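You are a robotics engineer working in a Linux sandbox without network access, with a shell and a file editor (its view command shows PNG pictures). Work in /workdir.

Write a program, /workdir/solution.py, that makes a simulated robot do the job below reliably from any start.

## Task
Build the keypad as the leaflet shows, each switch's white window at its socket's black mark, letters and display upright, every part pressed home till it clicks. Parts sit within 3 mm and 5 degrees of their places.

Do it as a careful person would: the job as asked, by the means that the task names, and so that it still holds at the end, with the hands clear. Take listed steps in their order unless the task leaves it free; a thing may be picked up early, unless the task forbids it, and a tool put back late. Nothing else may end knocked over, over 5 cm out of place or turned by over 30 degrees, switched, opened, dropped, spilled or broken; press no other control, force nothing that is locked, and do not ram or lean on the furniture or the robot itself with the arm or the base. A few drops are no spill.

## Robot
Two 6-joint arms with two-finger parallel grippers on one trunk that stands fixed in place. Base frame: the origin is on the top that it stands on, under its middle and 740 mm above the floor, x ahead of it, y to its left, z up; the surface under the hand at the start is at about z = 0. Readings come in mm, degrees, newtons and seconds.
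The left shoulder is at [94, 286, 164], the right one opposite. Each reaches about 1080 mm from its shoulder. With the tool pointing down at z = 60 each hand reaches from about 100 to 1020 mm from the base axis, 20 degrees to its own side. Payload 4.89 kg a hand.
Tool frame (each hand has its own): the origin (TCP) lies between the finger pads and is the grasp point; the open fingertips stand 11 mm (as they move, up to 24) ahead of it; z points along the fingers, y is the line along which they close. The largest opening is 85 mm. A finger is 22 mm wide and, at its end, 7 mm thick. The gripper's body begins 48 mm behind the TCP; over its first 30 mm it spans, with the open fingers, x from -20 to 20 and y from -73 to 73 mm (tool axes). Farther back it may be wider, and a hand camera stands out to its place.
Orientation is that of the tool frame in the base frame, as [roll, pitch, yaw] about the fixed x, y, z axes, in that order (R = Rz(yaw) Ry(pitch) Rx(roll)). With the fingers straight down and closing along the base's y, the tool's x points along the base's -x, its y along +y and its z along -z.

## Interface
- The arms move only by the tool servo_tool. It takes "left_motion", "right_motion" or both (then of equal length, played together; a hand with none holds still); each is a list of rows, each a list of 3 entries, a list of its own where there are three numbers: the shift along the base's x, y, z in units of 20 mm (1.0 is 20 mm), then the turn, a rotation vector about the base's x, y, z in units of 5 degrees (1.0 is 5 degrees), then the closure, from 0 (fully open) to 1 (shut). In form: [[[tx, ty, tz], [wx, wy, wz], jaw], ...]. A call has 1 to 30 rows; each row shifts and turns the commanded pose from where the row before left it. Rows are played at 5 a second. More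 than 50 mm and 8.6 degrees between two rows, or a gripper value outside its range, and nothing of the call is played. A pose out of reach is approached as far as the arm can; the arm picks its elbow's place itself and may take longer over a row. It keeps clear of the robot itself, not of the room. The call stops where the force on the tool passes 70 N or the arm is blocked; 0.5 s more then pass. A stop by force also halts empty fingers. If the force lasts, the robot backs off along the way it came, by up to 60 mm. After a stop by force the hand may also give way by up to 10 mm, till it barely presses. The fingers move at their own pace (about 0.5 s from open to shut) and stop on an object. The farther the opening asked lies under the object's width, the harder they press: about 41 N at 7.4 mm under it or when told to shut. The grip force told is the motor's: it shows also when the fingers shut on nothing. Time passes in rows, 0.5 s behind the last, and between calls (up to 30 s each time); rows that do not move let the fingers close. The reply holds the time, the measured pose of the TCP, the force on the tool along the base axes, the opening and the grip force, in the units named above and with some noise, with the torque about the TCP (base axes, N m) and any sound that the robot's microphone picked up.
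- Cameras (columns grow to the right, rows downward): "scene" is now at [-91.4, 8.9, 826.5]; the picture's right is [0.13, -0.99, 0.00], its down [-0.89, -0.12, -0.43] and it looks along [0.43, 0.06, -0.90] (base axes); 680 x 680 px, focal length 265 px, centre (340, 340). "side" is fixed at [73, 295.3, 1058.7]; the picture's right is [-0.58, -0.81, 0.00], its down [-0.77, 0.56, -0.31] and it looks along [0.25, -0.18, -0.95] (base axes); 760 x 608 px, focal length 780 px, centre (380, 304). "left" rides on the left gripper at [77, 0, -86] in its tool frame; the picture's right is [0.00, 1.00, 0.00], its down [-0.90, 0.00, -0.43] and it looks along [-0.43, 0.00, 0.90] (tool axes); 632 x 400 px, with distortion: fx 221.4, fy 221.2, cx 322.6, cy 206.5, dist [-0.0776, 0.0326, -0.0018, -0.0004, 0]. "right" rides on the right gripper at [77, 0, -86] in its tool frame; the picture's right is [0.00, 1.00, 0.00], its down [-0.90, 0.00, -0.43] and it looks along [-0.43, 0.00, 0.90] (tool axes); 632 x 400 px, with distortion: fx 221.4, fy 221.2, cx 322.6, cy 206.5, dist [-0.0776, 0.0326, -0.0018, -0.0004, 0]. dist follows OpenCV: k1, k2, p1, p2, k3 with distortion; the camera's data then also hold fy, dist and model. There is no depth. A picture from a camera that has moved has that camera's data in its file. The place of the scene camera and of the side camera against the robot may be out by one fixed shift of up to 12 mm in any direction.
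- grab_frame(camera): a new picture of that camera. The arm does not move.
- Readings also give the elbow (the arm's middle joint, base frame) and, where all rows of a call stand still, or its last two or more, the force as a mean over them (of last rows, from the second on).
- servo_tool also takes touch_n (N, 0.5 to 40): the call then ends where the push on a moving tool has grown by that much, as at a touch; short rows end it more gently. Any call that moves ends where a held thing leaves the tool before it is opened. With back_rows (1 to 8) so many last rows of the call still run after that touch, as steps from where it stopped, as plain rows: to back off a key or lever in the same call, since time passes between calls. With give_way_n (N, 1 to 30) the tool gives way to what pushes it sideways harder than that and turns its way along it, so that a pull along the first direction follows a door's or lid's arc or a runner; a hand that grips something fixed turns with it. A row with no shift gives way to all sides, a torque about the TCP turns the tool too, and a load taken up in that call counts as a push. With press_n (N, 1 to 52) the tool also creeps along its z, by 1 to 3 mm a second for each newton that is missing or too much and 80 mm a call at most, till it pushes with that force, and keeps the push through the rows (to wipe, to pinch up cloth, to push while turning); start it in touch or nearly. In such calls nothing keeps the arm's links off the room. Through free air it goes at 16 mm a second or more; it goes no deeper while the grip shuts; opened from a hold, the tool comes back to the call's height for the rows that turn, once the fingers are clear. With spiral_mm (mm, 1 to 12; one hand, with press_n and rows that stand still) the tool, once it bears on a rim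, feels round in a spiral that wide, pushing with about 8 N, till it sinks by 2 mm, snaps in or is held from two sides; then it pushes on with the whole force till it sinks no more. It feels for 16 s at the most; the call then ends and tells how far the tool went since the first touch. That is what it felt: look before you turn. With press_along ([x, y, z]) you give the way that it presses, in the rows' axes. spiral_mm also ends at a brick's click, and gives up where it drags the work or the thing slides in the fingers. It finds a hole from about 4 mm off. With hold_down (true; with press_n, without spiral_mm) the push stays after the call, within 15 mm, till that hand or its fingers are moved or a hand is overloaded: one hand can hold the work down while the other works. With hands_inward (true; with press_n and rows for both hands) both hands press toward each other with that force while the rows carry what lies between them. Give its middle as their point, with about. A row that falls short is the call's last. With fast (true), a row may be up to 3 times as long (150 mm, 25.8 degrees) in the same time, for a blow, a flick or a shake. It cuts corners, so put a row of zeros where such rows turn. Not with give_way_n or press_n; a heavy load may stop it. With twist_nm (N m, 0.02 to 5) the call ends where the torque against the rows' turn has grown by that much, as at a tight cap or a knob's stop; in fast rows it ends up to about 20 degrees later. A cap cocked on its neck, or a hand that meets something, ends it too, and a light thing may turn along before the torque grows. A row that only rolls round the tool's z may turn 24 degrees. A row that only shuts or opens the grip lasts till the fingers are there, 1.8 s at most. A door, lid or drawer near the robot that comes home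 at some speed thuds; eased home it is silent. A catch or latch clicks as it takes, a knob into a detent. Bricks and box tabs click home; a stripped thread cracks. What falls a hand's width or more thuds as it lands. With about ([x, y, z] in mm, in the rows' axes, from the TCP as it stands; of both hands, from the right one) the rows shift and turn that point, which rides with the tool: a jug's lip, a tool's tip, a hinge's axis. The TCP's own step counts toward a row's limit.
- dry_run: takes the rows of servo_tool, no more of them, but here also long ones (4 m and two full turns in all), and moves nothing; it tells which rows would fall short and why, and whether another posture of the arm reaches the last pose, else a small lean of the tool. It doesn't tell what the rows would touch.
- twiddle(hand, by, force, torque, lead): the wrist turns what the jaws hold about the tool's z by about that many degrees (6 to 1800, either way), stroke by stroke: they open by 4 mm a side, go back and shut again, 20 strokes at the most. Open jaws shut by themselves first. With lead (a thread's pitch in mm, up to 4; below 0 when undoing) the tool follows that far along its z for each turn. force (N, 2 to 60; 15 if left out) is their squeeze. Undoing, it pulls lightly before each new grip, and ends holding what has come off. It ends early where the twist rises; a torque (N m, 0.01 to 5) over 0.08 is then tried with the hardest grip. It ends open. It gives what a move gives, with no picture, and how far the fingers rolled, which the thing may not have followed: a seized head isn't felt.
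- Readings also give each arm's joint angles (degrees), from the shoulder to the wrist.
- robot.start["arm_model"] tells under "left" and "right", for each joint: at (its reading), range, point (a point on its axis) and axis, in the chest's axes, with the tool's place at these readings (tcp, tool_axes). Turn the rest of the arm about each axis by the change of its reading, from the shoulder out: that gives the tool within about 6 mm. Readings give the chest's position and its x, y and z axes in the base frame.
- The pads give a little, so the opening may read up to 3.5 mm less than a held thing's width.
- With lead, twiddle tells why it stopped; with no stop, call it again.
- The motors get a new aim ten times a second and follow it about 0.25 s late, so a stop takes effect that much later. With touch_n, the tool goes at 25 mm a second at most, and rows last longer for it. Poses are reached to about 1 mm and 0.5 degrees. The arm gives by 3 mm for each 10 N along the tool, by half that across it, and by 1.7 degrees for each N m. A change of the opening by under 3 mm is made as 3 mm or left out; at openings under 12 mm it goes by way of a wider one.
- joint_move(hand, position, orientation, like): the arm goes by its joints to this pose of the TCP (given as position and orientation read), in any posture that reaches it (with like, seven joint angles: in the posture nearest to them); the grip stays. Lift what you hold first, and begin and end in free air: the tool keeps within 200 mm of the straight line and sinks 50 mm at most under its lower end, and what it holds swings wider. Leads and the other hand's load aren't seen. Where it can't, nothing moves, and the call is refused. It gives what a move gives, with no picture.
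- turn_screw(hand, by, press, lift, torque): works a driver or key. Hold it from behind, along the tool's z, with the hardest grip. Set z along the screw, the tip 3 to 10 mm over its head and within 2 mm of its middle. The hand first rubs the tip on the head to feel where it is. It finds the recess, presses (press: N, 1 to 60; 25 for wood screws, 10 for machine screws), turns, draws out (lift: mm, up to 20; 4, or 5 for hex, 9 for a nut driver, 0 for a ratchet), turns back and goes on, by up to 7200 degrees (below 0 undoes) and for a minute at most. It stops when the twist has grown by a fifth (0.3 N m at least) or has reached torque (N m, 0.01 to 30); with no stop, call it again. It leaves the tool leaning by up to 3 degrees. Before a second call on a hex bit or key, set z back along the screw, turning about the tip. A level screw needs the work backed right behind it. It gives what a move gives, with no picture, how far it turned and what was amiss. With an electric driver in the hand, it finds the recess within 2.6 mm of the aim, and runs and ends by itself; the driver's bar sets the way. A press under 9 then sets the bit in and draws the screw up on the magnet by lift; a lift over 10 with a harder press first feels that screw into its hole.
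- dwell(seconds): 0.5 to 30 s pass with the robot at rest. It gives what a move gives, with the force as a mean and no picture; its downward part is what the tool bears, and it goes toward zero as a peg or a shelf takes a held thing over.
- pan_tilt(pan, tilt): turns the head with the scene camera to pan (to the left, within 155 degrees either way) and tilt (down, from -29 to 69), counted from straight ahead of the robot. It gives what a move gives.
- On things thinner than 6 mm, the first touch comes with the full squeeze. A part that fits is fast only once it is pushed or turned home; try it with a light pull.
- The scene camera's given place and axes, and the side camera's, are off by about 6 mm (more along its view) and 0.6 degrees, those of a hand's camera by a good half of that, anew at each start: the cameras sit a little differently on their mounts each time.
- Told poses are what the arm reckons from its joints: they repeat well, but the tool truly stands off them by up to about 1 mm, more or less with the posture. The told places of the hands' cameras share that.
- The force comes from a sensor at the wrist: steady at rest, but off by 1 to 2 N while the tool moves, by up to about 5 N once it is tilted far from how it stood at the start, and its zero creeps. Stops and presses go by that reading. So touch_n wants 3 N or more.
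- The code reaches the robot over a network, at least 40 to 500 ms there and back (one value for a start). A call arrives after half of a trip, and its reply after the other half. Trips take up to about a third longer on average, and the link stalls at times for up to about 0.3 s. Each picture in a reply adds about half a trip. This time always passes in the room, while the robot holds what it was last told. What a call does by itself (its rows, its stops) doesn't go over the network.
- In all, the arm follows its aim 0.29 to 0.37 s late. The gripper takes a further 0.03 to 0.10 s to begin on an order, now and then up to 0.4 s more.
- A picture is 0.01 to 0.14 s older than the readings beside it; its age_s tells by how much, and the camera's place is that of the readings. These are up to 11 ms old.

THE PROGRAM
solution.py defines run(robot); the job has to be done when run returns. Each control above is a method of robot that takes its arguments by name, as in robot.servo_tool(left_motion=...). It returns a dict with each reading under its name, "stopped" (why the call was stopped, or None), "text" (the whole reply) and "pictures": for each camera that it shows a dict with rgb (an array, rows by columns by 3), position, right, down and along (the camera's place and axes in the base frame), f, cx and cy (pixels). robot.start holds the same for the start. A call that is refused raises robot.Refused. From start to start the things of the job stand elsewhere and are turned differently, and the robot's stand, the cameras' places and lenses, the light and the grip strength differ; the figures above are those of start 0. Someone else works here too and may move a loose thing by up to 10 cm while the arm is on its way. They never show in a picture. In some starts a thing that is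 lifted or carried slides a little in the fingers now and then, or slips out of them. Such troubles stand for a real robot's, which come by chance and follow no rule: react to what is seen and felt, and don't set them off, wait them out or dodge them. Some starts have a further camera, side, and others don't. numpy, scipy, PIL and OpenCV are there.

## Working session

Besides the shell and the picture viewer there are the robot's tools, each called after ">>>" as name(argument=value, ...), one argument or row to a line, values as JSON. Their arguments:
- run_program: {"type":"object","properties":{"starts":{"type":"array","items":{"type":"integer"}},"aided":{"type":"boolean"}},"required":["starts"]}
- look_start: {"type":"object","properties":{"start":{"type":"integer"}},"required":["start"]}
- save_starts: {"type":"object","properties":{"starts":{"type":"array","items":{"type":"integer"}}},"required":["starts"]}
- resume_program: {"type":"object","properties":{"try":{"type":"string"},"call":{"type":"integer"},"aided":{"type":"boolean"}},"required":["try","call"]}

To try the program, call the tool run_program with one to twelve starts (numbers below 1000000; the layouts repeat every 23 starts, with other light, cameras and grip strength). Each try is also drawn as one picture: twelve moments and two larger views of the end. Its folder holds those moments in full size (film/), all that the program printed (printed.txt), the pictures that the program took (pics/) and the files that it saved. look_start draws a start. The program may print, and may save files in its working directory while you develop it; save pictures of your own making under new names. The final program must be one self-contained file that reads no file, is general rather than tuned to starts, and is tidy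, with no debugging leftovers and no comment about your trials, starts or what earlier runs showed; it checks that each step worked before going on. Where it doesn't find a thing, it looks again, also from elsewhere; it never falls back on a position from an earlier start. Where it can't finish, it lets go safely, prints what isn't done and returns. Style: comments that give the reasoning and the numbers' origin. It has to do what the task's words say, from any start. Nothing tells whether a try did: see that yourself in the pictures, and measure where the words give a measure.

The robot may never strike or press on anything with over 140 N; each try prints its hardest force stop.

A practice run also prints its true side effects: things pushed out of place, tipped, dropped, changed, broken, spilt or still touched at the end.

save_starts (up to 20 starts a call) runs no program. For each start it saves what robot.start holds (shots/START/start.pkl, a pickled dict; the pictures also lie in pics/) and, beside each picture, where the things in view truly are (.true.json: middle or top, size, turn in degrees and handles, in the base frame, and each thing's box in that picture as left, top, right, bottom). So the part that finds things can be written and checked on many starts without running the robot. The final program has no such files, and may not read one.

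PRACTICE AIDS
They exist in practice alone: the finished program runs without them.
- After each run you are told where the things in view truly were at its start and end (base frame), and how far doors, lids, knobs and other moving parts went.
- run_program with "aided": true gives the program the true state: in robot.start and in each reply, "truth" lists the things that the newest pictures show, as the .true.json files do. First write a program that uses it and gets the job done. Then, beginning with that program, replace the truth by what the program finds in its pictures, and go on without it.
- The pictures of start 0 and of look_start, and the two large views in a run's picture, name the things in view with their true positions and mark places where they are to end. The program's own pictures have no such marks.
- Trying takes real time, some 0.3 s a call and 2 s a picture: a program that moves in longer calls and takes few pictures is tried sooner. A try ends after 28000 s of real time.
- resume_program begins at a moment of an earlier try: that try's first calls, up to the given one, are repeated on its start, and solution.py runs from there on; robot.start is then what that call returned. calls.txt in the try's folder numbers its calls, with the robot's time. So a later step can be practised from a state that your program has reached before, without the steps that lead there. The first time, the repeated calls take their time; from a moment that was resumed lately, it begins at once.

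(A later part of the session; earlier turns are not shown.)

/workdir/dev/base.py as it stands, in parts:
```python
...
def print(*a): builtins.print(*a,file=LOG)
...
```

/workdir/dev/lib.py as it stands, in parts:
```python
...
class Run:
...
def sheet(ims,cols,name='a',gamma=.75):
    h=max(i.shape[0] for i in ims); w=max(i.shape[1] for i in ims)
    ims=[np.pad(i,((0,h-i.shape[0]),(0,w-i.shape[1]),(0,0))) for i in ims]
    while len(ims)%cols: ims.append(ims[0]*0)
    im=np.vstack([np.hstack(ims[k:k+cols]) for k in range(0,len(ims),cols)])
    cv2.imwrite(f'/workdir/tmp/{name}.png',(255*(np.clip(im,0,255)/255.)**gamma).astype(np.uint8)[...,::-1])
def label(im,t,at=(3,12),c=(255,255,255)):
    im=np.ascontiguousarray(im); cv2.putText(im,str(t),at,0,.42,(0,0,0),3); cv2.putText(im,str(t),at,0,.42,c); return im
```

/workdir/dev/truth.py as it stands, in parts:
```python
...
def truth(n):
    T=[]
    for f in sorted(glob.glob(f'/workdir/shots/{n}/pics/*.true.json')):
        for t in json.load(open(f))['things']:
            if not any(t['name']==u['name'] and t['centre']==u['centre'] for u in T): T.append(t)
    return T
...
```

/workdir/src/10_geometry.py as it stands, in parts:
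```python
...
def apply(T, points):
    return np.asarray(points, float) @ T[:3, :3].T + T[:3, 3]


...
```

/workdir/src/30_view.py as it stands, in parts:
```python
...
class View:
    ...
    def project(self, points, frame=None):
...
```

```bash
cd /workdir; cat src/70_scout.py src/80_grasp.py
```

```text
# ------------------------------------------------------------ keeping track of the bench

class Spot:
    """A loose part or a tray. A part's shape and frame are known once it has been inspected."""

    def __init__(self):
        self.votes, self.place, self.size = Counter(), np.zeros(3), 0.0
        self.shape = self.frame = None
        self.misses = 0
        self.failed = []        # tool poses from which it could not be taken

    @property
    def colour(self):
        return self.votes.most_common(1)[0][0]

    def add(self, blob):
        """Near pictures count far more than distant ones."""
        weight = blob.range ** -3
        self.votes[blob.colour] += weight
        share = weight / self.votes.total()
        self.misses = 0
        self.size += share * (np.sqrt(blob.narrow * blob.long) - self.size)
        if blob.frame is not None:
            self.frame, self.place = blob.frame, blob.place
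        elif self.frame is None:
            self.place += share * (blob.place - self.place)

    def box(self):
        if self.colour == "tray":
            return Box(self.frame, TRAY_HALF - [0, 0, 0.5], gap=0.5)
        if self.frame is not None:
            return Box(self.frame @ pose(self.shape.middle), self.shape.half, gap=2)
        return Box(pose(self.place + UP), (0, 0, 2), 0.68 * max(self.size, 16))


class Scout:
    """Finds things with the cameras, and notes in the room what each picture shows."""

    def __init__(self, hands):
        self.hands, self.room = hands, hands.room
        self.white = {}
        self.last_seen = None       # where to begin looking for a part that has gone

    def look_round(self):
        """Clears the head's view, finds the big things, calibrates each hand's camera and surveys the bench."""
        hands, room = self.hands, self.room
        for hand in HANDS:      # at 390 mm the fingers pass over the leaflet, wherever it stands
            hands.shift(hand, UP * max(0, 390 - hands.tool(hand)[2, 3]), step=35)
        for hand in HANDS:      # drawn in before swinging back, since the wall's place is not known yet
            hands.go(hand, Skeleton(hand, np.array([-50, 330, 390, 0, 90, 0])).tools[0])
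            hands.park(hand)
        self.look_from_head()
        views = []
        for hand in HANDS:
            side = -MIRROR[hand][1]
            self.find_case(hand)
            self.calibrate(hand)
            views += itertools.islice(self.sweep(room.case[:3, 3] + [0, 200 * side, 0], 330, hand), 6)
            views.append(hands.look(apply(room.leaflet, (-60, side * SHEET_WIDTH / 3, 0)), 300, 5, 10, hands=[hand]))
        leaflet, contrast = match_leaflet([view for view in views if view], room.leaflet[:3, 3], 60,
                                          yaw_of(room.leaflet) + np.arange(-6, 7), 3)
        say("leaflet", change(room.leaflet, leaflet), contrast)  # dev
        if contrast > 0.17:     # a true match gives 0.2 to 0.3
            room.leaflet, room.doubt = leaflet, 4.0

    def look_from_head(self):
        for pan, tilt in ((0, 62), (20, 58), (-20, 58), (0, 69)):
            self.hands.robot.pan_tilt(pan=pan, tilt=tilt)
            view = self.hands.picture("scene")
            if self.room.leaflet is None:
                leaflet, contrast = match_leaflet([view], (520, 0), 400, range(-45, 46, 3), 8)
                if contrast < 0.12:
                    continue
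                self.room.bench, self.room.leaflet = find_bench(view), leaflet
            case, match = match_case(view, (300, 0), 400, range(0, 360, 5), 3, self.room.tall_boxes())
            say("head", self.room.bench.ravel(), self.room.leaflet[:2, 3], case[:2, 3], yaw_of(case), match)  # dev
            if match > 0.4:
                self.room.case = case
                return
        raise DeadEnd("the case and the leaflet were not both found")

    # -- the case

    def measure_case(self, view, reaches=(4, 2.5, 2)):
        """Corrects the case's pose from its edges in a picture; False if they are not where it should be."""
        room = self.room
        case, share, _ = fit_edges([view], room.case_edges(view.eye), room.case, reaches, (5, 5, 1, 3),
                                   room.tall_boxes() + room.fittings())
        say("   case", *change(room.case, case)[0], change(room.case, case)[1][2], "share", share)  # dev
        if share > 0.6:
            room.case = case
        return share > 0.6

    def find_case(self, hand):
        """Finds the case with a hand's camera, though it may have been pushed a hand's width and turned."""
        room, eyes = self.room, []
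        for distance, reach in ((240, 50), (330, 130), (330, 130), (400, 250)):
            view = self.hands.look(room.case[:3, 3], distance, 10, 10, eyes, [hand])
            if view is None:
                continue
            eyes.append(view.eye)
            rough, match = match_case(view, room.case[:3, 3], reach, range(0, 360, 5), 3, room.tall_boxes())
            say("  find case", match)  # dev
            if match > 0.4:
                before = room.case
                room.case = match_case(view, rough[:3, 3], 8, yaw_of(rough) + np.arange(-4, 4.1), 1.5)[0]
                if self.measure_case(view):
                    room.case[2, 3] = PLATE_Z
                    return
                room.case = before
        raise Setback("the case is not where it was")

    def calibrate(self, hand):
        """Finds how the hand's camera really sits, and how it shows white, from six views of the case."""
        room, views = self.room, []
        for x, distance, lean in ((-50, 160, -15), (50, 160, -15), (0, 150, 0), (-50, 150, 25), (50, 150, 0),
                                  (0, 170, -25), (0, 200, -15), (0, 200, 15)):
            view = self.hands.look(apply(room.case, (x, 0, 0)), distance, lean, 10, [v.eye for v in views], [hand])
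            seen, match = match_case(view, room.case[:3, 3], 14, [yaw_of(room.case)], 1) if view else (None, 0)
            if match > 0.4:
                view.frame = moved(view.frame, room.case[:3, 3] - seen[:3, 3])
                views.append(view)
            if len(views) == 6:
                break
        if len(views) < 4:
            raise Setback(f"the {hand} camera had too few views of the case")
        case, share, mount = fit_edges(views, room.case_edges(), room.case, (4, 2.5, 2), (5, 5, 0.1, 3),
                                       room.tall_boxes(), remount=True)
        say(hand, "calibrated", case[:3, 3], yaw_of(case), share, *change(np.eye(4), mount))  # dev
        if share < 0.6:
            raise Setback(f"the {hand} camera's views of the case disagree")
        room.case, self.hands.mount[hand] = case, mount
        plate = apply(case, grid(np.arange(-110, 111, 10), [-36, 0], 0))
        self.white[hand] = np.median(np.concatenate(
            [tint(view.sample(view.rgb, plate)).reshape(-1, 2)[view.sees(plate.reshape(-1, 3))] for view in views]), 0)

    # -- loose things

    def note(self, view):
        """Brings the spots up to date with a picture; gives each spot's blob in it."""
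        room, seen = self.room, {}
        blobs = find_blobs(view, self.white[view.hand], room)
        for blob in (blob for blob in blobs if not blob.is_cut):
            is_tray = blob.colour == "tray"
            known = [(norm(spot.place - blob.place), k) for k, spot in enumerate(room.spots)
                     if (spot.colour == "tray") == is_tray and spot not in seen]
            distance, k = min(known, default=(np.inf, 0))
            if distance > (30 if is_tray else 12 + 0.015 * blob.range):
                room.spots.append(Spot())
                k = -1
            room.spots[k].add(blob)
            seen[room.spots[k]] = blob
        for spot in [spot for spot in room.spots if spot not in seen]:
            outline = (apply(spot.frame, block(-90, 90, -34, 34, 0)) if spot.colour == "tray"
                       else spot.place + square(24, 0))
            if (norm(spot.place - view.eye) < 400 and room.shows(view, outline).all()
                    and not room.case_box().hides(view.eye, outline).any()
                    and all(norm(blob.place - spot.place) > 16 for blob in blobs)):
                spot.misses += 1
                if spot.misses >= (5 if spot.colour == "tray" else 2):
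                    say("   gone", spot.colour, spot.place)  # dev
                    room.spots.remove(spot)
        return seen

    def sweep(self, middle, radius, hand=None):
        """Looks over the bench, round middle first, and gives each picture as it is taken."""
        room = self.room
        places = grid(np.arange(room.bench[0, 0] + 15, room.bench[1, 0], 30), np.arange(-780, 781, 30), 9).reshape(-1, 3)
        places = places[norm(places - middle, axis=1) < 1.5 * radius]
        solid = room.tall_boxes() + [Box(pose(SHOULDER * m), (0, 0, 200), 70) for m in MIRROR.values()]
        places = places[np.min([box.distance(places) for box in solid], axis=0) > 5]
        eyes = []
        while len(places):
            apart = norm(places[:, None] - places, axis=-1)
            worth = (apart < 140) @ np.exp(-(norm(places - middle, axis=1) / radius) ** 2)
            side = -MIRROR[hand or self.hands.active][1]
            best = np.argmax(worth * np.where(side * places[:, 1] > -60, 1, 0.01 if hand else 0.4))
            view = self.hands.look(places[best], 280, 15, 15, eyes[-1:], hand and [hand])
            unseen = apart[best] > (20 if view else 70)
            if view:
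                eyes.append(view.eye)
                self.note(view)
                shown = np.all([room.shows(view, places + corner) for corner in square(24, 0)], axis=0)
                unseen &= ~shown | (norm(places - view.eye, axis=1) > 430)
                yield view
            places = places[unseen]

    def inspect(self, spot):
        """Looks at a spot closely from two sides or more, until it is clear what lies there and how."""
        room, sightings, eyes = self.room, [], []
        spot.shape = spot.frame = None
        self.last_seen = spot.place.copy()
        for _ in range(5):
            view = self.hands.look(spot.place, 115, -30, 8, eyes)
            if view is None:
                break
            eyes.append(view.eye)
            blob = self.note(view).get(spot)
            if spot not in room.spots:
                return False
            sightings += [(view, blob)] if blob else []
            if blob is None or len(sightings) < 2:
                continue
            shape, frame, unexplained, lead = recognise(sightings, spot.colour)
            say("  seen", spot.colour, shape.kind, frame[:3, 3], "yaw", yaw_of(frame), "tilt", tilt_of(frame), "un", unexplained, "lead", lead, "size", spot.size)  # dev
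            if unexplained > 0.22:      # true fits leave under 0.14; it may have moved between the pictures
                del sightings[0]
            elif lead > 0.25 or len(sightings) > 3:
                spot.shape, spot.frame = shape, self.grounded(shape, frame)
                spot.place = apply(spot.frame, shape.middle)
                return True
        return False

    def grounded(self, shape, frame):
        """The frame put level and down on the bench, a tray or the plate, if it is nearly so."""
        middle = apply(frame, shape.middle)
        if tilt_of(frame) < 8:
            frame = shape.at_rest(middle, yaw_of(frame), 0, 0)
        heights = [0.0]
        if any(spot.colour == "tray" and spot.box().distance(middle) < 12 for spot in self.room.spots):
            heights += [2 * TRAY_HALF[2]] + [2 * TRAY_HALF[2] + SEATS["switch"].home] * (shape is SWITCH)
        if self.room.case_box().distance(middle) < 15:
            heights.append(PLATE_Z)
        over = min((shape.lowest(frame) - height for height in heights), key=abs)
        return moved(frame, -over * UP) if abs(over) < 2.5 else frame

    def find(self, step):
        """The spot of the part for a step, freshly inspected."""
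        usual_size = {"switch": 15.5, "cap": 18.0, "knob": 23.0, "display": 32.0}[step.shape.kind]

        def is_it(spot):
            return spot.shape is step.shape and (step.shape is KNOB or spot.colour == step.colour)

        def sweeps():
            """Each number is how often a spot may have been looked at in vain, and still be worth a look."""
            yield 0
            for middle, radius, patience in ((self.last_seen, 100, 0), (None, 450, 0), (None, 700, 1)):
                middle = self.room.case[:3, 3] if middle is None else middle
                yield from (patience for _ in self.sweep(middle, radius))
                yield patience + 1

        looks = Counter()
        for patience in sweeps():
            while likely := [spot for spot in self.room.spots if looks[spot] <= patience and (
                    is_it(spot) or (patience or not spot.shape) and spot.votes[step.colour] > 0.15 * spot.votes.total())]:
                spot = min(likely, key=lambda s: (not is_it(s), abs(s.size - usual_size)))
                if self.inspect(spot) and is_it(spot):
                    return spot
                looks[spot] += 1
        raise DeadEnd(f"{step.name} was not found")


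# ------------------------------------------------------------------ choosing a grasp
# A hold is a part's pose in the tool frame. Parts are always taken and set down straight from above,
# by way of a gate: the same pose, high enough for the hand's camera to see both part and place.

FINGER_PLAY = 4.5       # between each finger and the part as the hand comes down, and as it leaves
Grasp = namedtuple("Grasp", "hand hold width rest")     # rest: the pose to set it down in; None if it can be fitted


def gate(tool):
    return moved(tool, 40 * UP)


def home_poses(room, step):
    """Where a part is to end; a round one may be turned any way."""
    spins = range(0, 360, 15) if step.shape.round else (0,)
    return [room.case @ level(*step.at, SEATS[step.shape.kind].home, spin) for spin in spins]


def width_in(shape, hold):
    return np.ptp(apply(hold, shape.corners)[:, 1])


def fitting_holds(shape):
    """The holds in which a part can be pressed home, each with a cost.

    There is no room for fingers between the keys, so these close across the row. A lean gives
    the pads less of the part, and a switch has only 5 mm to offer them.
    """
    seat = SEATS[shape.kind]
    spins = range(0, 360, 15) if shape.round else (0, 90, 180, 270) if shape is DISPLAY else (0, 180)
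    for spin, lean in itertools.product(spins, (0,) if shape is SWITCH else (0, -10, 10)):
        tool = pose((seat.aside, 0, seat.grip + 0.5 * FINGER_HALF * abs(np.sin(np.radians(lean))))) @ level(
            0, 0, 0, spin) @ pose(turn=(0, lean, 0)) @ FINGERS_DOWN
        width = width_in(shape, inv(tool))
        yield inv(tool @ pose((0, 0, -fingertip(width)))), 4 * abs(lean) + 2 * width


def carrying_holds(shape, frame):
    """Holds in which to move a part that cannot be fitted as it lies, each with a resting pose and a cost.

    With the fingers closing along the line that it has tipped about, a change of the hand's lean
    sets it down more upright. Any other hold only gets it out of a tight corner.
    """
    middle, tilt = apply(frame, shape.middle), tilt_of(frame)
    tipped = 10 < tilt < 170
    heading = np.degrees(np.arctan2(frame[1, 2], frame[0, 2])) if tipped else yaw_of(frame)
    for yaw, lean, aside in itertools.product(range(0, 360, 15), (0, -14, 14, -27, 27, -39, 39, -50, 50), (0, -4, 4)):
        is_square = yaw % 90 == 0 or shape.round and not tipped
        tool = level(*middle, heading + yaw) @ pose(turn=(0, lean, 0)) @ FINGERS_DOWN
        hold = inv(tool) @ frame
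        can_turn = is_square and (yaw % 180 == 0 or not tipped)
        for new_tilt in [t for t in shape.tilts if can_turn and 10 < tilt - t < 105] + [tilt]:
            turn = (new_tilt - tilt) * (-1 if tipped and yaw else 1)
            if abs(lean + turn) > 56:
                continue
            # Both poses with the part's middle at the origin, to see how deep the fingers may go.
            tools = [pose(turn=(0, angle, 0)) @ FINGERS_DOWN for angle in (lean, lean + turn)]
            deepest = min((-shape.lowest(t @ hold) - 2 + aside * t[2, 0] - FINGER_HALF * abs(t[2, 0])) / -t[2, 2]
                          for t in tools)
            left_to_do = 0 if new_tilt < 10 else 0.7 if new_tilt < 45 else 1.2 if new_tilt < 110 else 2.2
            for depth in {min(deepest, most) for most in (3.0, -2.5)} if deepest > -3 else ():
                shifted = pose((-aside, 0, fingertip(width_in(shape, hold)) - depth)) @ hold
                rest = moved(tools[1] @ hold, -shape.lowest(tools[1] @ hold) * UP)
                yield shifted, rest, (150 * left_to_do + 200 * (not is_square) + max(abs(lean), abs(lean + turn))
                                      + 12 * (3 - depth) + 2 * abs(aside) + width_in(shape, hold))


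class Planner:
    """Chooses the hand, the hold and, where a part must be turned or moved first, a place for that."""

    def __init__(self, hands):
        self.hands, self.room = hands, hands.room

    def room_for(self, hand, tools, opening, boxes):
        """The room that the arm has at each tool pose and at its gate."""
        postures = np.array([posture_of(hand, t) for tool in tools for t in (tool, gate(tool))])
        return self.hands.room_at(hand, postures, opening, 1.0, boxes).reshape(-1, 2).min(1)

    def travel(self, hand, tools):
        return np.array([norm((posture_of(hand, tool) - self.hands.posture(hand)) * POSTURE_MM) for tool in tools])

    def homes(self, hand, step, hold):
        """The part's poses at home that the hand can give it, the best first."""
        homes = home_poses(self.room, step)
        tools = [home @ inv(hold) for home in homes]
        room = self.room_for(hand, tools, width_in(step.shape, hold) + 2 * FINGER_PLAY, self.room.tall_boxes())
        order = np.argsort(0.02 * self.travel(hand, tools) - np.minimum(room, 15))
        return [homes[k] for k in order if room[k] > 0]

    def resting_poses(self, hand, shape, hold, rest, near):
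        """Free places on the bench, within easy reach of both arms, to set a part down in the pose rest."""
        places = grid(np.arange(200, 601, 25), np.arange(-450, 451, 25), 9).reshape(-1, 3)
        tall = self.room.tall_boxes()
        free = np.min([box.distance(places) - 70 * any(box.frame is t.frame for t in tall) for box in
                       self.room.boxes()[len(tall):] + tall]
                      + [norm(places - SHOULDER * m * [1, 1, 0], axis=1) - 230 for m in MIRROR.values()], axis=0)
        cost = 0.3 * norm(places - near, axis=1) + 0.1 * np.abs(places[:, 1]) - 6 * np.minimum(free, 65)
        places = [places[k] for k in np.argsort(cost)[:40:3] if free[k] > 30]
        rests = [level(*place[:2], 0, yaw) @ rest for place in places for yaw in range(0, 360, 30)]
        if not rests:
            return []
        tools = [rest @ inv(hold) for rest in rests]
        room = self.room_for(hand, tools, width_in(shape, hold) + 2 * FINGER_PLAY, self.room.boxes())
        leans = np.array([np.abs(posture_of(hand, tool)[3:] - [0, 90, 0]) @ [1, 1.5, 0.2] for tool in tools])
        order = np.argsort(np.arange(len(rests)) // 12 * 10 + leans + 0.03 * self.travel(hand, tools))
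        return [rests[k] for k in order if room[k] > 0]

    def grasps(self, spot, step):
        """The grasps that there is room for, the best first."""
        shape, frame, boxes = spot.shape, spot.frame, self.room.boxes(but=spot)
        fitting = [(hold, None, cost) for hold, cost in fitting_holds(shape)] * bool(tilt_of(frame) < 45)
        for options in (fitting, carrying_holds(shape, frame)):
            options, ranked = list(options), []
            tools = np.array([frame @ inv(hold) for hold, _, _ in options]).reshape(-1, 4, 4)
            widths = np.array([width_in(shape, hold) for hold, _, _ in options])
            costs = np.array([cost for _, _, cost in options])
            for failed in spot.failed:
                costs += 120 * (np.einsum("nij,ij->n", tools[:, :3, :3], failed[:3, :3]) > 2.95)
            for hand, width in itertools.product(HANDS, set(np.ceil(widths))):
                chosen = np.flatnonzero(np.ceil(widths) == width)
                room = self.room_for(hand, tools[chosen], width + 2 * FINGER_PLAY, boxes)
                reach = norm(spot.place - SHOULDER * MIRROR[hand])      # a stretched arm is less exact
                extra = (30 * (hand != self.hands.active) + 0.3 * max(0, reach - 550) - 4 * np.minimum(room, 5)
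                         + 0.01 * self.travel(hand, tools[chosen]))
                ranked += [(costs[k] + more, hand, k) for k, more, fits in zip(chosen, extra, room > 0) if fits]
            for cost, hand, k in sorted(ranked):
                hold, rest, _ = options[k]
                if rest is None and cost < 260 and self.homes(hand, step, hold):
                    yield Grasp(hand, hold, widths[k], None)
                elif rest is not None and self.resting_poses(hand, shape, hold, rest, spot.place):
                    yield Grasp(hand, hold, widths[k], rest)
```

```bash
cd /workdir; cat src/90_job.py; cat dev/lib.py dev/dbg.py
```

```text
# ------------------------------------------------------------------------- the job

TOUCH = 5.0             # N; the wrist's reading is off by up to 2 N while it moves
HELD_PUSH = 36.0        # N; beyond some 40 N a part slides up between the pads
HARDEST_PUSH = 56.0     # N; push fits take up to 45 N, and the robot stops itself at 70
GIVE = 0.4              # mm that the arm yields for each newton of a push


class Job:
    """Builds the keypad a part at a time; a step that fails is undone and begun anew."""

    def __init__(self, robot):
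        self.room = Room()
        self.hands = Hands(robot, self.room)
        self.scout, self.planner = Scout(self.hands), Planner(self.hands)
        self.shape = self.hold = None       # of the part in the hand
        self.done = []

    def build(self):
        self.scout.look_round()
        for step in STEPS:
            self.fit(step)
            self.done.append(step)

    def fit(self, step):
        for _ in range(14):
            try:
                say("==", step.name, "t", self.hands.reply["time_s"])  # dev
                grasp = self.pick(self.scout.find(step), step)
                if grasp.rest is None:
                    return self.insert(step)
                self.set_down(step.colour, grasp.rest)
            except Setback as setback:
                print(f"{step.name}: {setback}")
                say("SETBACK", setback)  # dev
                self.recover(step)
        raise DeadEnd(f"{step.name} could not be fitted")

    def recover(self, step):
        """Gets the hand up and empty again."""
        hands, hand = self.hands, self.hands.active
        self.scout.last_seen = hands.tool(hand)[:3, 3] * [1, 1, 0]
        if self.hold is not None and not self.is_holding():
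            self.forget_part()
        hands.shift(hand, UP * max(0, 75 - hands.tool(hand)[2, 3]), step=8)
        for _ in range(3):
            try:
                if self.hold is not None and self.is_holding():
                    frame = hands.tool(hand) @ self.hold
                    frame[:3, 3] -= apply(frame, self.shape.middle)
                    self.set_down(step.colour, moved(frame, -self.shape.lowest(frame) * UP))
                self.forget_part()
                return hands.grip(hand, AJAR)
            except Setback as setback:
                print(f"{step.name}: {setback}")
                say("SETBACK2", setback)  # dev
        raise DeadEnd(f"{step.name} could not be set down")

    # -- taking and setting down

    def is_holding(self):
        return self.hands.asked[self.hands.active] == 0 and self.hands.width(self.hands.active) > 8

    def forget_part(self):
        self.shape = self.hold = self.hands.load[self.hands.active] = None

    def go_to_gate(self, hand, tools):
        """Goes to the gate of the first of the poses that the arm can get to; gives its number."""
        for number, tool in enumerate(itertools.islice(tools, 6)):
            if legs := self.hands.plan(hand, gate(tool), beyond=[tool]):
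                self.hands.follow(hand, legs)
                return number
        raise Setback("the arm has no way there")

    def pick(self, spot, step):
        """Takes up a part in the best way that the arm agrees to, and gives that grasp."""
        hands, shape = self.hands, spot.shape
        for grasp in itertools.islice(self.planner.grasps(spot, step), 10):
            hand, tool = grasp.hand, spot.frame @ inv(grasp.hold)
            hands.use(hand)
            spot.failed.append(tool)
            if legs := hands.plan(hand, gate(tool), beyond=[tool]):
                break
        else:
            raise Setback("the fingers have no room round it")
        say("  grasp", hand, posture_of(hand, tool).round(), "width", grasp.width, "rest", None if grasp.rest is None else tilt_of(grasp.rest))  # dev
        hands.follow(hand, legs)
        hands.grip(hand, grasp.width + 2 * FINGER_PLAY)

        # A last look from the gate: it may have been moved, and the arm errs differently in each posture.
        view = hands.picture(hand)
        self.scout.note(view)
        frame, unexplained = track([view], shape, spot.frame, (1.5, 1.5, 0, 0, 0, 0 if shape.round else 3))
        say("  pre", *change(spot.frame, frame), "un", unexplained)  # dev
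        _DBG.append((view.index, shape, frame))  # dev
        tool = frame @ inv(grasp.hold)
        if unexplained > 0.3 or norm(change(spot.frame, frame)[0]) > 3.5:
            spot.failed.pop()
            raise Setback("it is no longer where it was")
        if self.planner.room_for(hand, [tool], hands.width(hand), self.room.boxes(but=spot))[0] < -1.5:
            raise Setback("something is in the fingers' way")
        hands.settle(hand, moved(tool, 18 * UP), 0.4)
        if not hands.slide(hand, tool, step=4, touch_n=TOUCH) and hands.tool(hand)[2, 3] > tool[2, 3] + 1.2:
            raise Setback("a finger met something")
        say("  at", *change(tool, hands.tool(hand)), hands.force(hand))  # dev
        hands.grip(hand, 0)
        say("  width", hands.width(hand), hands.reply[hand + "_grip_force"], hands.force(hand))  # dev
        if not -4.5 < hands.width(hand) - grasp.width < 1.5:     # the pads give by up to 3.5 mm
            hands.grip(hand, grasp.width + 2 * FINGER_PLAY)
            raise Setback("the fingers did not close on it squarely")
        # The pads have centred and squared it; along the fingers it is where it was.
        hold = grasp.hold.copy()
        hold[[0, 2], 3] = (inv(hands.tool(hand)) @ frame)[[0, 2], 3]
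        self.shape, self.hold = shape, hold
        hands.load[hand] = (apply(hold, shape.middle), shape.radius)
        if spot in self.room.spots:
            self.room.spots.remove(spot)
        hands.shift(hand, 8 * UP, step=3, still=0)
        hands.slide(hand, gate(tool), step=10)
        self.check_hold(hands.picture(hand))
        return grasp

    def check_hold(self, view):
        """Measures how the part sits between the fingers."""
        if not self.is_holding():
            raise Setback("it slipped out of the fingers")
        before = view.tool @ self.hold
        frame, unexplained = track([view], self.shape, before, (1.5, 1, 0.3, 0, 1.5, 0), view.tool)
        hold = inv(view.tool) @ frame
        say("  hold", apply(hold, self.shape.middle) - apply(self.hold, self.shape.middle), change(self.hold, hold)[1], "un", unexplained)  # dev
        _DBG.append((view.index, self.shape, frame))  # dev
        if unexplained > 0.4:
            raise Setback("it does not sit in the fingers as it should")
        self.hold = hold

    def let_go(self):
        """Opens the fingers a little and draws them up."""
        hands, hand = self.hands, self.hands.active
        hands.grip(hand, hands.width(hand) + 2 * FINGER_PLAY)
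        self.forget_part()
        hands.shift(hand, 40 * UP, step=8)
        hands.asked[hand] = AJAR

    def set_down(self, colour, rest):
        """Puts the part on a free piece of the bench, in the pose rest but for place and yaw."""
        hands, hand, shape = self.hands, self.hands.active, self.shape
        for _ in range(3):
            rests = self.planner.resting_poses(hand, shape, self.hold, rest, hands.tool(hand)[:3, 3])[::3]
            frame = rests[self.go_to_gate(hand, (r @ inv(self.hold) for r in rests))]
            view = hands.picture(hand)
            self.scout.note(view)
            self.check_hold(view)
            if min(box.distance(frame[:3, 3]) for box in self.room.boxes()) > 25:
                break
        else:
            raise Setback("there is no free place for it")
        tool = frame @ inv(self.hold)
        hands.settle(hand, moved(tool, 6 * UP), 1)
        hands.slide(hand, moved(tool, -5 * UP), step=1, touch_n=TOUCH - 1.5)
        say("  down", *change(tool, hands.tool(hand)), hands.force(hand), hands.reply["stopped"])  # dev
        spot = Spot()
        spot.votes[colour], spot.place = 1e-7, apply(frame, shape.middle)
        spot.shape = shape
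        self.room.spots.append(spot)
        self.let_go()

    # -- fitting

    def press(self, most, deepest):
        """Pushes straight down in steps of 5 N. Tells "snap", "sank" (without a snap), or "firm".

        The arm yields sideways as it pushes, which would drag the case, so that is steered against.
        deepest is the lowest that the TCP may go.
        """
        hands, hand = self.hands, self.hands.active
        snaps, offset, result = hands.snaps, np.zeros(3), "firm"
        unloaded, start = hands.force(hand), hands.tool(hand)[:3, 3]
        for _ in range(20):
            force, height = hands.force(hand) - unloaded, hands.tool(hand)[2, 3]
            if force[2] > most or height < deepest:
                break
            shift = np.r_[0.15 * force[:2], -2.0]
            offset += shift
            went = hands.shift(hand, shift)
            say("    push", hands.tool(hand)[:3, 3] - start, hands.force(hand) - unloaded, hands.width(hand), hands.snaps - snaps)  # dev
            if hands.snaps > snaps:
                result = "snap"
                break
            if not went:
                return result
            if force[2] > 3 and height - hands.tool(hand)[2, 3] > 0.65:
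                result = "sank"
                break
        hands.shift(hand, hands.tool(hand)[:3, 3] - start - offset)
        return result

    def feel_down(self, goal, seat):
        """Lowers the held part from just over its rim till it touches; gives its height over home."""
        hands, hand = self.hands, self.hands.active
        hands.settle(hand, moved(goal, (seat.rim + 3.5) * UP))
        hands.slide(hand, moved(goal, -2 * UP), step=1, touch_n=TOUCH)
        if not self.is_holding():
            raise Setback("it slipped out of the fingers")
        say("  touch", *change(goal, hands.tool(hand)), hands.force(hand))  # dev
        return hands.tool(hand)[2, 3] - goal[2, 3]

    def insert(self, step):
        hands, hand, room, seat = self.hands, self.hands.active, self.room, SEATS[step.shape.kind]
        for _ in range(3):
            homes = self.planner.homes(hand, step, self.hold)
            home = inv(room.case) @ homes[self.go_to_gate(hand, (h @ inv(self.hold) for h in homes))]
            view = hands.picture(hand)
            self.check_hold(view)
            if self.scout.measure_case(view):
                break
            self.scout.find_case(hand)
        else:
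            raise Setback("the case cannot be made out")
        snaps = hands.snaps
        for number, shift in enumerate([(0, 0), (0, 0), (1.2, 0), (-1.2, 0), (0, 1.1), (0, -1.1), (2.4, 0), (-2.4, 0)]):
            goal = room.case @ pose((*shift, 0)) @ home @ inv(self.hold)
            if self.feel_down(goal, seat) < (seat.rest + seat.rim) / 2:
                break
            if number == 0:
                view = hands.picture(hand)
                self.check_hold(view)
                self.scout.measure_case(view)
            hands.shift(hand, 4 * UP)
        else:
            raise Setback("it does not go into its place")
        result = "snap" if hands.snaps > snaps else self.press(HELD_PUSH, goal[2, 3] - 3)
        if result == "sank":
            result = self.press(HELD_PUSH, goal[2, 3] - 3) if step.shape.letter not in ("H", "S") else result
        say("  RESULT", result, "h", hands.tool(hand)[2, 3] - goal[2, 3])  # dev
        if result != "snap" and step.shape.kind in ("switch", "cap"):
            raise Setback("it did not click")
        self.let_go()
        room.fitted[step.at] = step.shape.half * [1, 1, 2] + [0, 0, seat.home]
        view = hands.picture(hand)
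        frame, unexplained = track([view], step.shape, room.case @ home, (2, 2, 0, 0, 0, 3))
        say("  after", *change(room.case @ home, frame), "un", unexplained)  # dev
        _DBG.append((view.index, step.shape, frame))  # dev


def run(robot):
    job = Job(robot)
    try:
        job.build()
    except (Setback, DeadEnd) as trouble:
        print(f"Stopped: {trouble}.")
        say("STOPPED", trouble)  # dev
    print("Not fitted:", [step.name for step in STEPS if step not in job.done])
"""exec the src modules into one namespace (dev lines kept)"""
import glob,sys,types
S=types.ModuleType('S'); sys.modules['S']=S
for f in sorted(glob.glob('/workdir/src/*.py')): exec(compile(open(f).read(),f,'exec'),S.__dict__)
globals().update({k:v for k,v in S.__dict__.items() if not k.startswith('__')})
np.set_printoptions(precision=2,suppress=True,linewidth=170)
import pickle
S.say=say=lambda *a: None
def _box(d):
    b=Box.__new__(Box); b.__dict__.update(d); return b
class Run:
    def __init__(s,name):
        s.dir=sorted(glob.glob(f'/workdir/runs/{name}') or glob.glob(f'/workdir/runs/{name}*'))[-1]; s.d=pickle.load(open(s.dir+'/views.pkl','rb')); s.n=len(s.d['views'])
    def __getitem__(s,i):
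        d=dict(s.d['views'][i]); v=View.__new__(View); v.__dict__.update(d); v.rgb=cv2.imdecode(d['rgb'],1); v.blockers=[_box(b) for b in d['blockers']]; v.index=i
        if v.hand and 'mount' in s.d: v.frame=v.told@s.d['mount'][v.hand]
        return v
def sheet(ims,cols,name='a',gamma=.75):
    h=max(i.shape[0] for i in ims); w=max(i.shape[1] for i in ims)
    ims=[np.pad(i,((0,h-i.shape[0]),(0,w-i.shape[1]),(0,0))) for i in ims]
    while len(ims)%cols: ims.append(ims[0]*0)
    im=np.vstack([np.hstack(ims[k:k+cols]) for k in range(0,len(ims),cols)])
    cv2.imwrite(f'/workdir/tmp/{name}.png',(255*(np.clip(im,0,255)/255.)**gamma).astype(np.uint8)[...,::-1])
def label(im,t,at=(3,12),c=(255,255,255)):
    im=np.ascontiguousarray(im); cv2.putText(im,str(t),at,0,.42,(0,0,0),3); cv2.putText(im,str(t),at,0,.42,c); return im
"""python dbg.py RUN first last : crops round tracked parts with the drawing beside them"""
from lib import *
import sys
r=Run(sys.argv[1]); lo,hi=int(sys.argv[2]),int(sys.argv[3]); SH=dict(CAPS,switch=SWITCH,display=DISPLAY,knob=KNOB); ims=[]
R=int(sys.argv[4]) if len(sys.argv)>4 else 35
for i,n,F in r.d['dbg']:
    if not lo<=i<=hi: continue
    v=r[i]; sh=SH[n]; c=v.project(apply(F,sh.middle)).astype(int); z=280/(2*R)
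    im=cv2.resize(np.pad(v.rgb,((R,R),(R,R),(0,0)))[c[1]:c[1]+2*R,c[0]:c[0]+2*R],(280,280),interpolation=cv2.INTER_CUBIC); im2=im.copy()
    px=((v.project(apply(F,sh.corners))-c+R+.5)*z-.5)
    for f in sh.faces_seen(apply(inv(F),v.eye)):
        cv2.polylines(im2,[np.int32(px[l]*16) for l in sh.loops[f]],True,(0,255,0),1,cv2.LINE_AA,4)
    ims.append(np.hstack([label(im,i),im2]))
sheet(ims,3)
```

```bash
cd /workdir; cat dev/truth.py; ls runs | tail -5; grep -v "pic \|stop: the force on the tool changed" runs/018_start47/log.txt | head -70 | cut -c1-220
```

```text
import json,glob,numpy as np
def truth(n):
    T=[]
    for f in sorted(glob.glob(f'/workdir/shots/{n}/pics/*.true.json')):
        for t in json.load(open(f))['things']:
            if not any(t['name']==u['name'] and t['centre']==u['centre'] for u in T): T.append(t)
    return T
if __name__=='__main__':
    import collections
    for n in range(23):
        T=truth(n); c=collections.Counter(t['name'] for t in T)
        P=np.array([t['centre'][:2] for t in T if t['size'][0]<60]); D=np.linalg.norm(P[:,None]-P,axis=2)+1e3*np.eye(len(P))
        k=[t for t in T if t['name']=='keypad case'][0]; a=np.radians(k['yaw']); L=(P-k['centre'][:2])@np.array([[np.cos(a),-np.sin(a)],[np.sin(a),np.cos(a)]])
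        dc=np.linalg.norm(np.maximum(np.abs(L)-[125,46],0),axis=1).min()
        db=np.minimum(np.linalg.norm(P-[60,420],axis=1),np.linalg.norm(P-[60,-420],axis=1))
        print(n,list(c.values()),'minsep %.0f'%D.min(),'case',k['centre'][:2],k['yaw'],'gap %.0f'%dc,'base',np.sort(db)[:4].round(),'post %.0f'%np.linalg.norm(P,axis=1).min())
    print(c); print([ (t['name'],t['centre'],t['yaw']) for t in truth(0)])
016_start9
017_start46
017_start47
018_start46
018_start47
head [ -65. -760.  795.  845.] [512. 168.] [345.2  11. ] 95.0 0.87
  find case 0.83
   case 0.13 -0.01 -0.78 0.06 share 0.99
left calibrated [345.   14.   21.9] 92.68 1.0 [4.4 2.8 0.3] [-0.1 -0.1  0.4]
  find case 0.81
   case -0.44 0.02 0.29 0.3 share 1.0
right calibrated [344.7  14.1  21.9] 92.88 1.0 [ 1.1 -0.9  0.5] [-0.1  0.3 -0.5]
leaflet (array([6., 6., 0.]), array([0., 0., 0.])) 0.24
== the red switch t 178.2
  seen red switch [348.1 218.9  -0. ] yaw 39.19 tilt 0.55 un 0.04 lead 5.08 size 17.27
  grasp left [  12.  325.   34.    0.   90. -129.] width 15.6 rest None
  pre [-0.   0.3  0. ] [0.  0.  0.3] un 0.05
  at [ 0.5 -0.1  0. ] [-0.2 -0.3 -0. ] [-0.4  0.  -0.6]
  width 14.5 51.4 [-0.4  0.1 -0.1]
  hold [ 0.6 -0.2 -0.2] [ 0.  -2.7  0. ] un 0.04
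  hold [ 0.4  0.2 -1.4] [ 0.  -0.1  0. ] un 0.06
   case 0.16 -0.02 -0.22 -0.23 share 0.97
    stop: stopped in row 5 (left hand): the force on the tool changed by as much as was asked; the commanded pose now lies on the row's line, as far along as the tool got []
  touch [0.2 0.3 7. ] [-0.  -0.  -0.1] [-0.6  0.2  0. ]
  hold [ 1.  -0.1 -0.4] [0. 7. 0.] un 0.07
   case 0.14 -0.27 0.27 -0.01 share 0.9
    stop: stopped in row 5 (left hand): the force on the tool changed by as much as was asked; the commanded pose now lies on the row's line, as far along as the tool got []
  touch [0.1 0.1 6.7] [-0.   0.3 -0.1] [-1.   0.5  0.3]
    stop: stopped in row 6 (left hand): the force on the tool changed by as much as was asked; the commanded pose now lies on the row's line, as far along as the tool got []
  touch [0.3 0.3 6.3] [ 0.  -0.2 -0.1] [-0.8  0.3  0.3]
    stop: stopped in row 6 (left hand): the force on the tool changed by as much as was asked; the commanded pose now lies on the row's line, as far along as the tool got []
  touch [-0.   0.2  6.7] [ 0.1 -0.3 -0.2] [-0.5  0.  -0.2]
    stop: stopped in row 6 (left hand): the force on the tool changed by as much as was asked; the commanded pose now lies on the row's line, as far along as the tool got []
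  touch [0.6 0.2 6.4] [ 0.2  0.  -0.2] [-1.   0.  -0.1]
    stop: stopped in row 5 (left hand): the force on the tool changed by as much as was asked; the commanded pose now lies on the row's line, as far along as the tool got []
  touch [-0.3 -0.2  6.9] [-0.3 -0.   0.3] [-1.7 -0.2  0.1]
    stop: stopped in row 9 (left hand): the force on the tool changed by as much as was asked; the commanded pose now lies on the row's line, as far along as the tool got []
  touch [-0.   0.3  3.4] [ 0.3  0.  -0.2] [-0.8 -0.2  0.7]
    stop: stopped in row 5 (left hand): the force on the tool changed by as much as was asked; the commanded pose now lies on the row's line, as far along as the tool got []
  touch [0.2 0.3 6.7] [-0.1  0.1 -0.2] [-1.8 -0.2 -0.2]
SETBACK it does not go into its place
SETBACK2 the arm has no way there
SETBACK2 the arm has no way there
SETBACK2 the arm has no way there
STOPPED the red switch could not be set down
real 245.73 cpu 36.64
```

```bash
cd /workdir/dev; python -c "
from lib import *
r=Run('018_start47'); v=r[32]
print(len(v.truth)); 
for t in v.truth[:4]: print(t)
print([ (i,n) for i,n,F in r.d['dbg']])
"
```

```text
16
{'name': 'keypad case', 'centre': [345.0, 14.0, 18.0], 'size': [250.0, 92.0, 35.0], 'yaw': 93.0, 'tilt': 0, 'foot_top_z': [0.0, 35.0]}
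{'name': 'key switch', 'centre': [347.0, 219.0, 50.0], 'size': [16.0, 16.0, 18.0], 'yaw': 39.0, 'tilt': 1, 'foot_top_z': [41.0, 59.0]}
{'name': 'key switch', 'centre': [178.0, 390.0, 9.0], 'size': [16.0, 16.0, 18.0], 'yaw': 155.0, 'tilt': 0, 'foot_top_z': [0.0, 18.0]}
{'name': 'key switch', 'centre': [433.0, 413.0, 9.0], 'size': [16.0, 16.0, 18.0], 'yaw': -160.0, 'tilt': 0, 'foot_top_z': [0.0, 18.0]}
[(31, 'switch'), (32, 'switch'), (33, 'switch'), (34, 'switch')]
```

```bash
cd /workdir/dev; cat > x.py <<'E'
from lib import *
ims=[]
for name in ('018_start47','018_start46'):
    r=Run(name)
    for i,n,F in r.d['dbg'][1:4]:
        v=r[i]; c=v.project(apply(v.tool,(0,0,20))).astype(int); R=40
        im=cv2.resize(v.rgb[c[1]-R:c[1]+R,c[0]-R:c[0]+R],(400,400),interpolation=cv2.INTER_CUBIC)
        ims.append(label(im,f'{name} {i}'))
sheet(ims,3,gamma=.6)
E
python x.py
```

```text
(no output)
```

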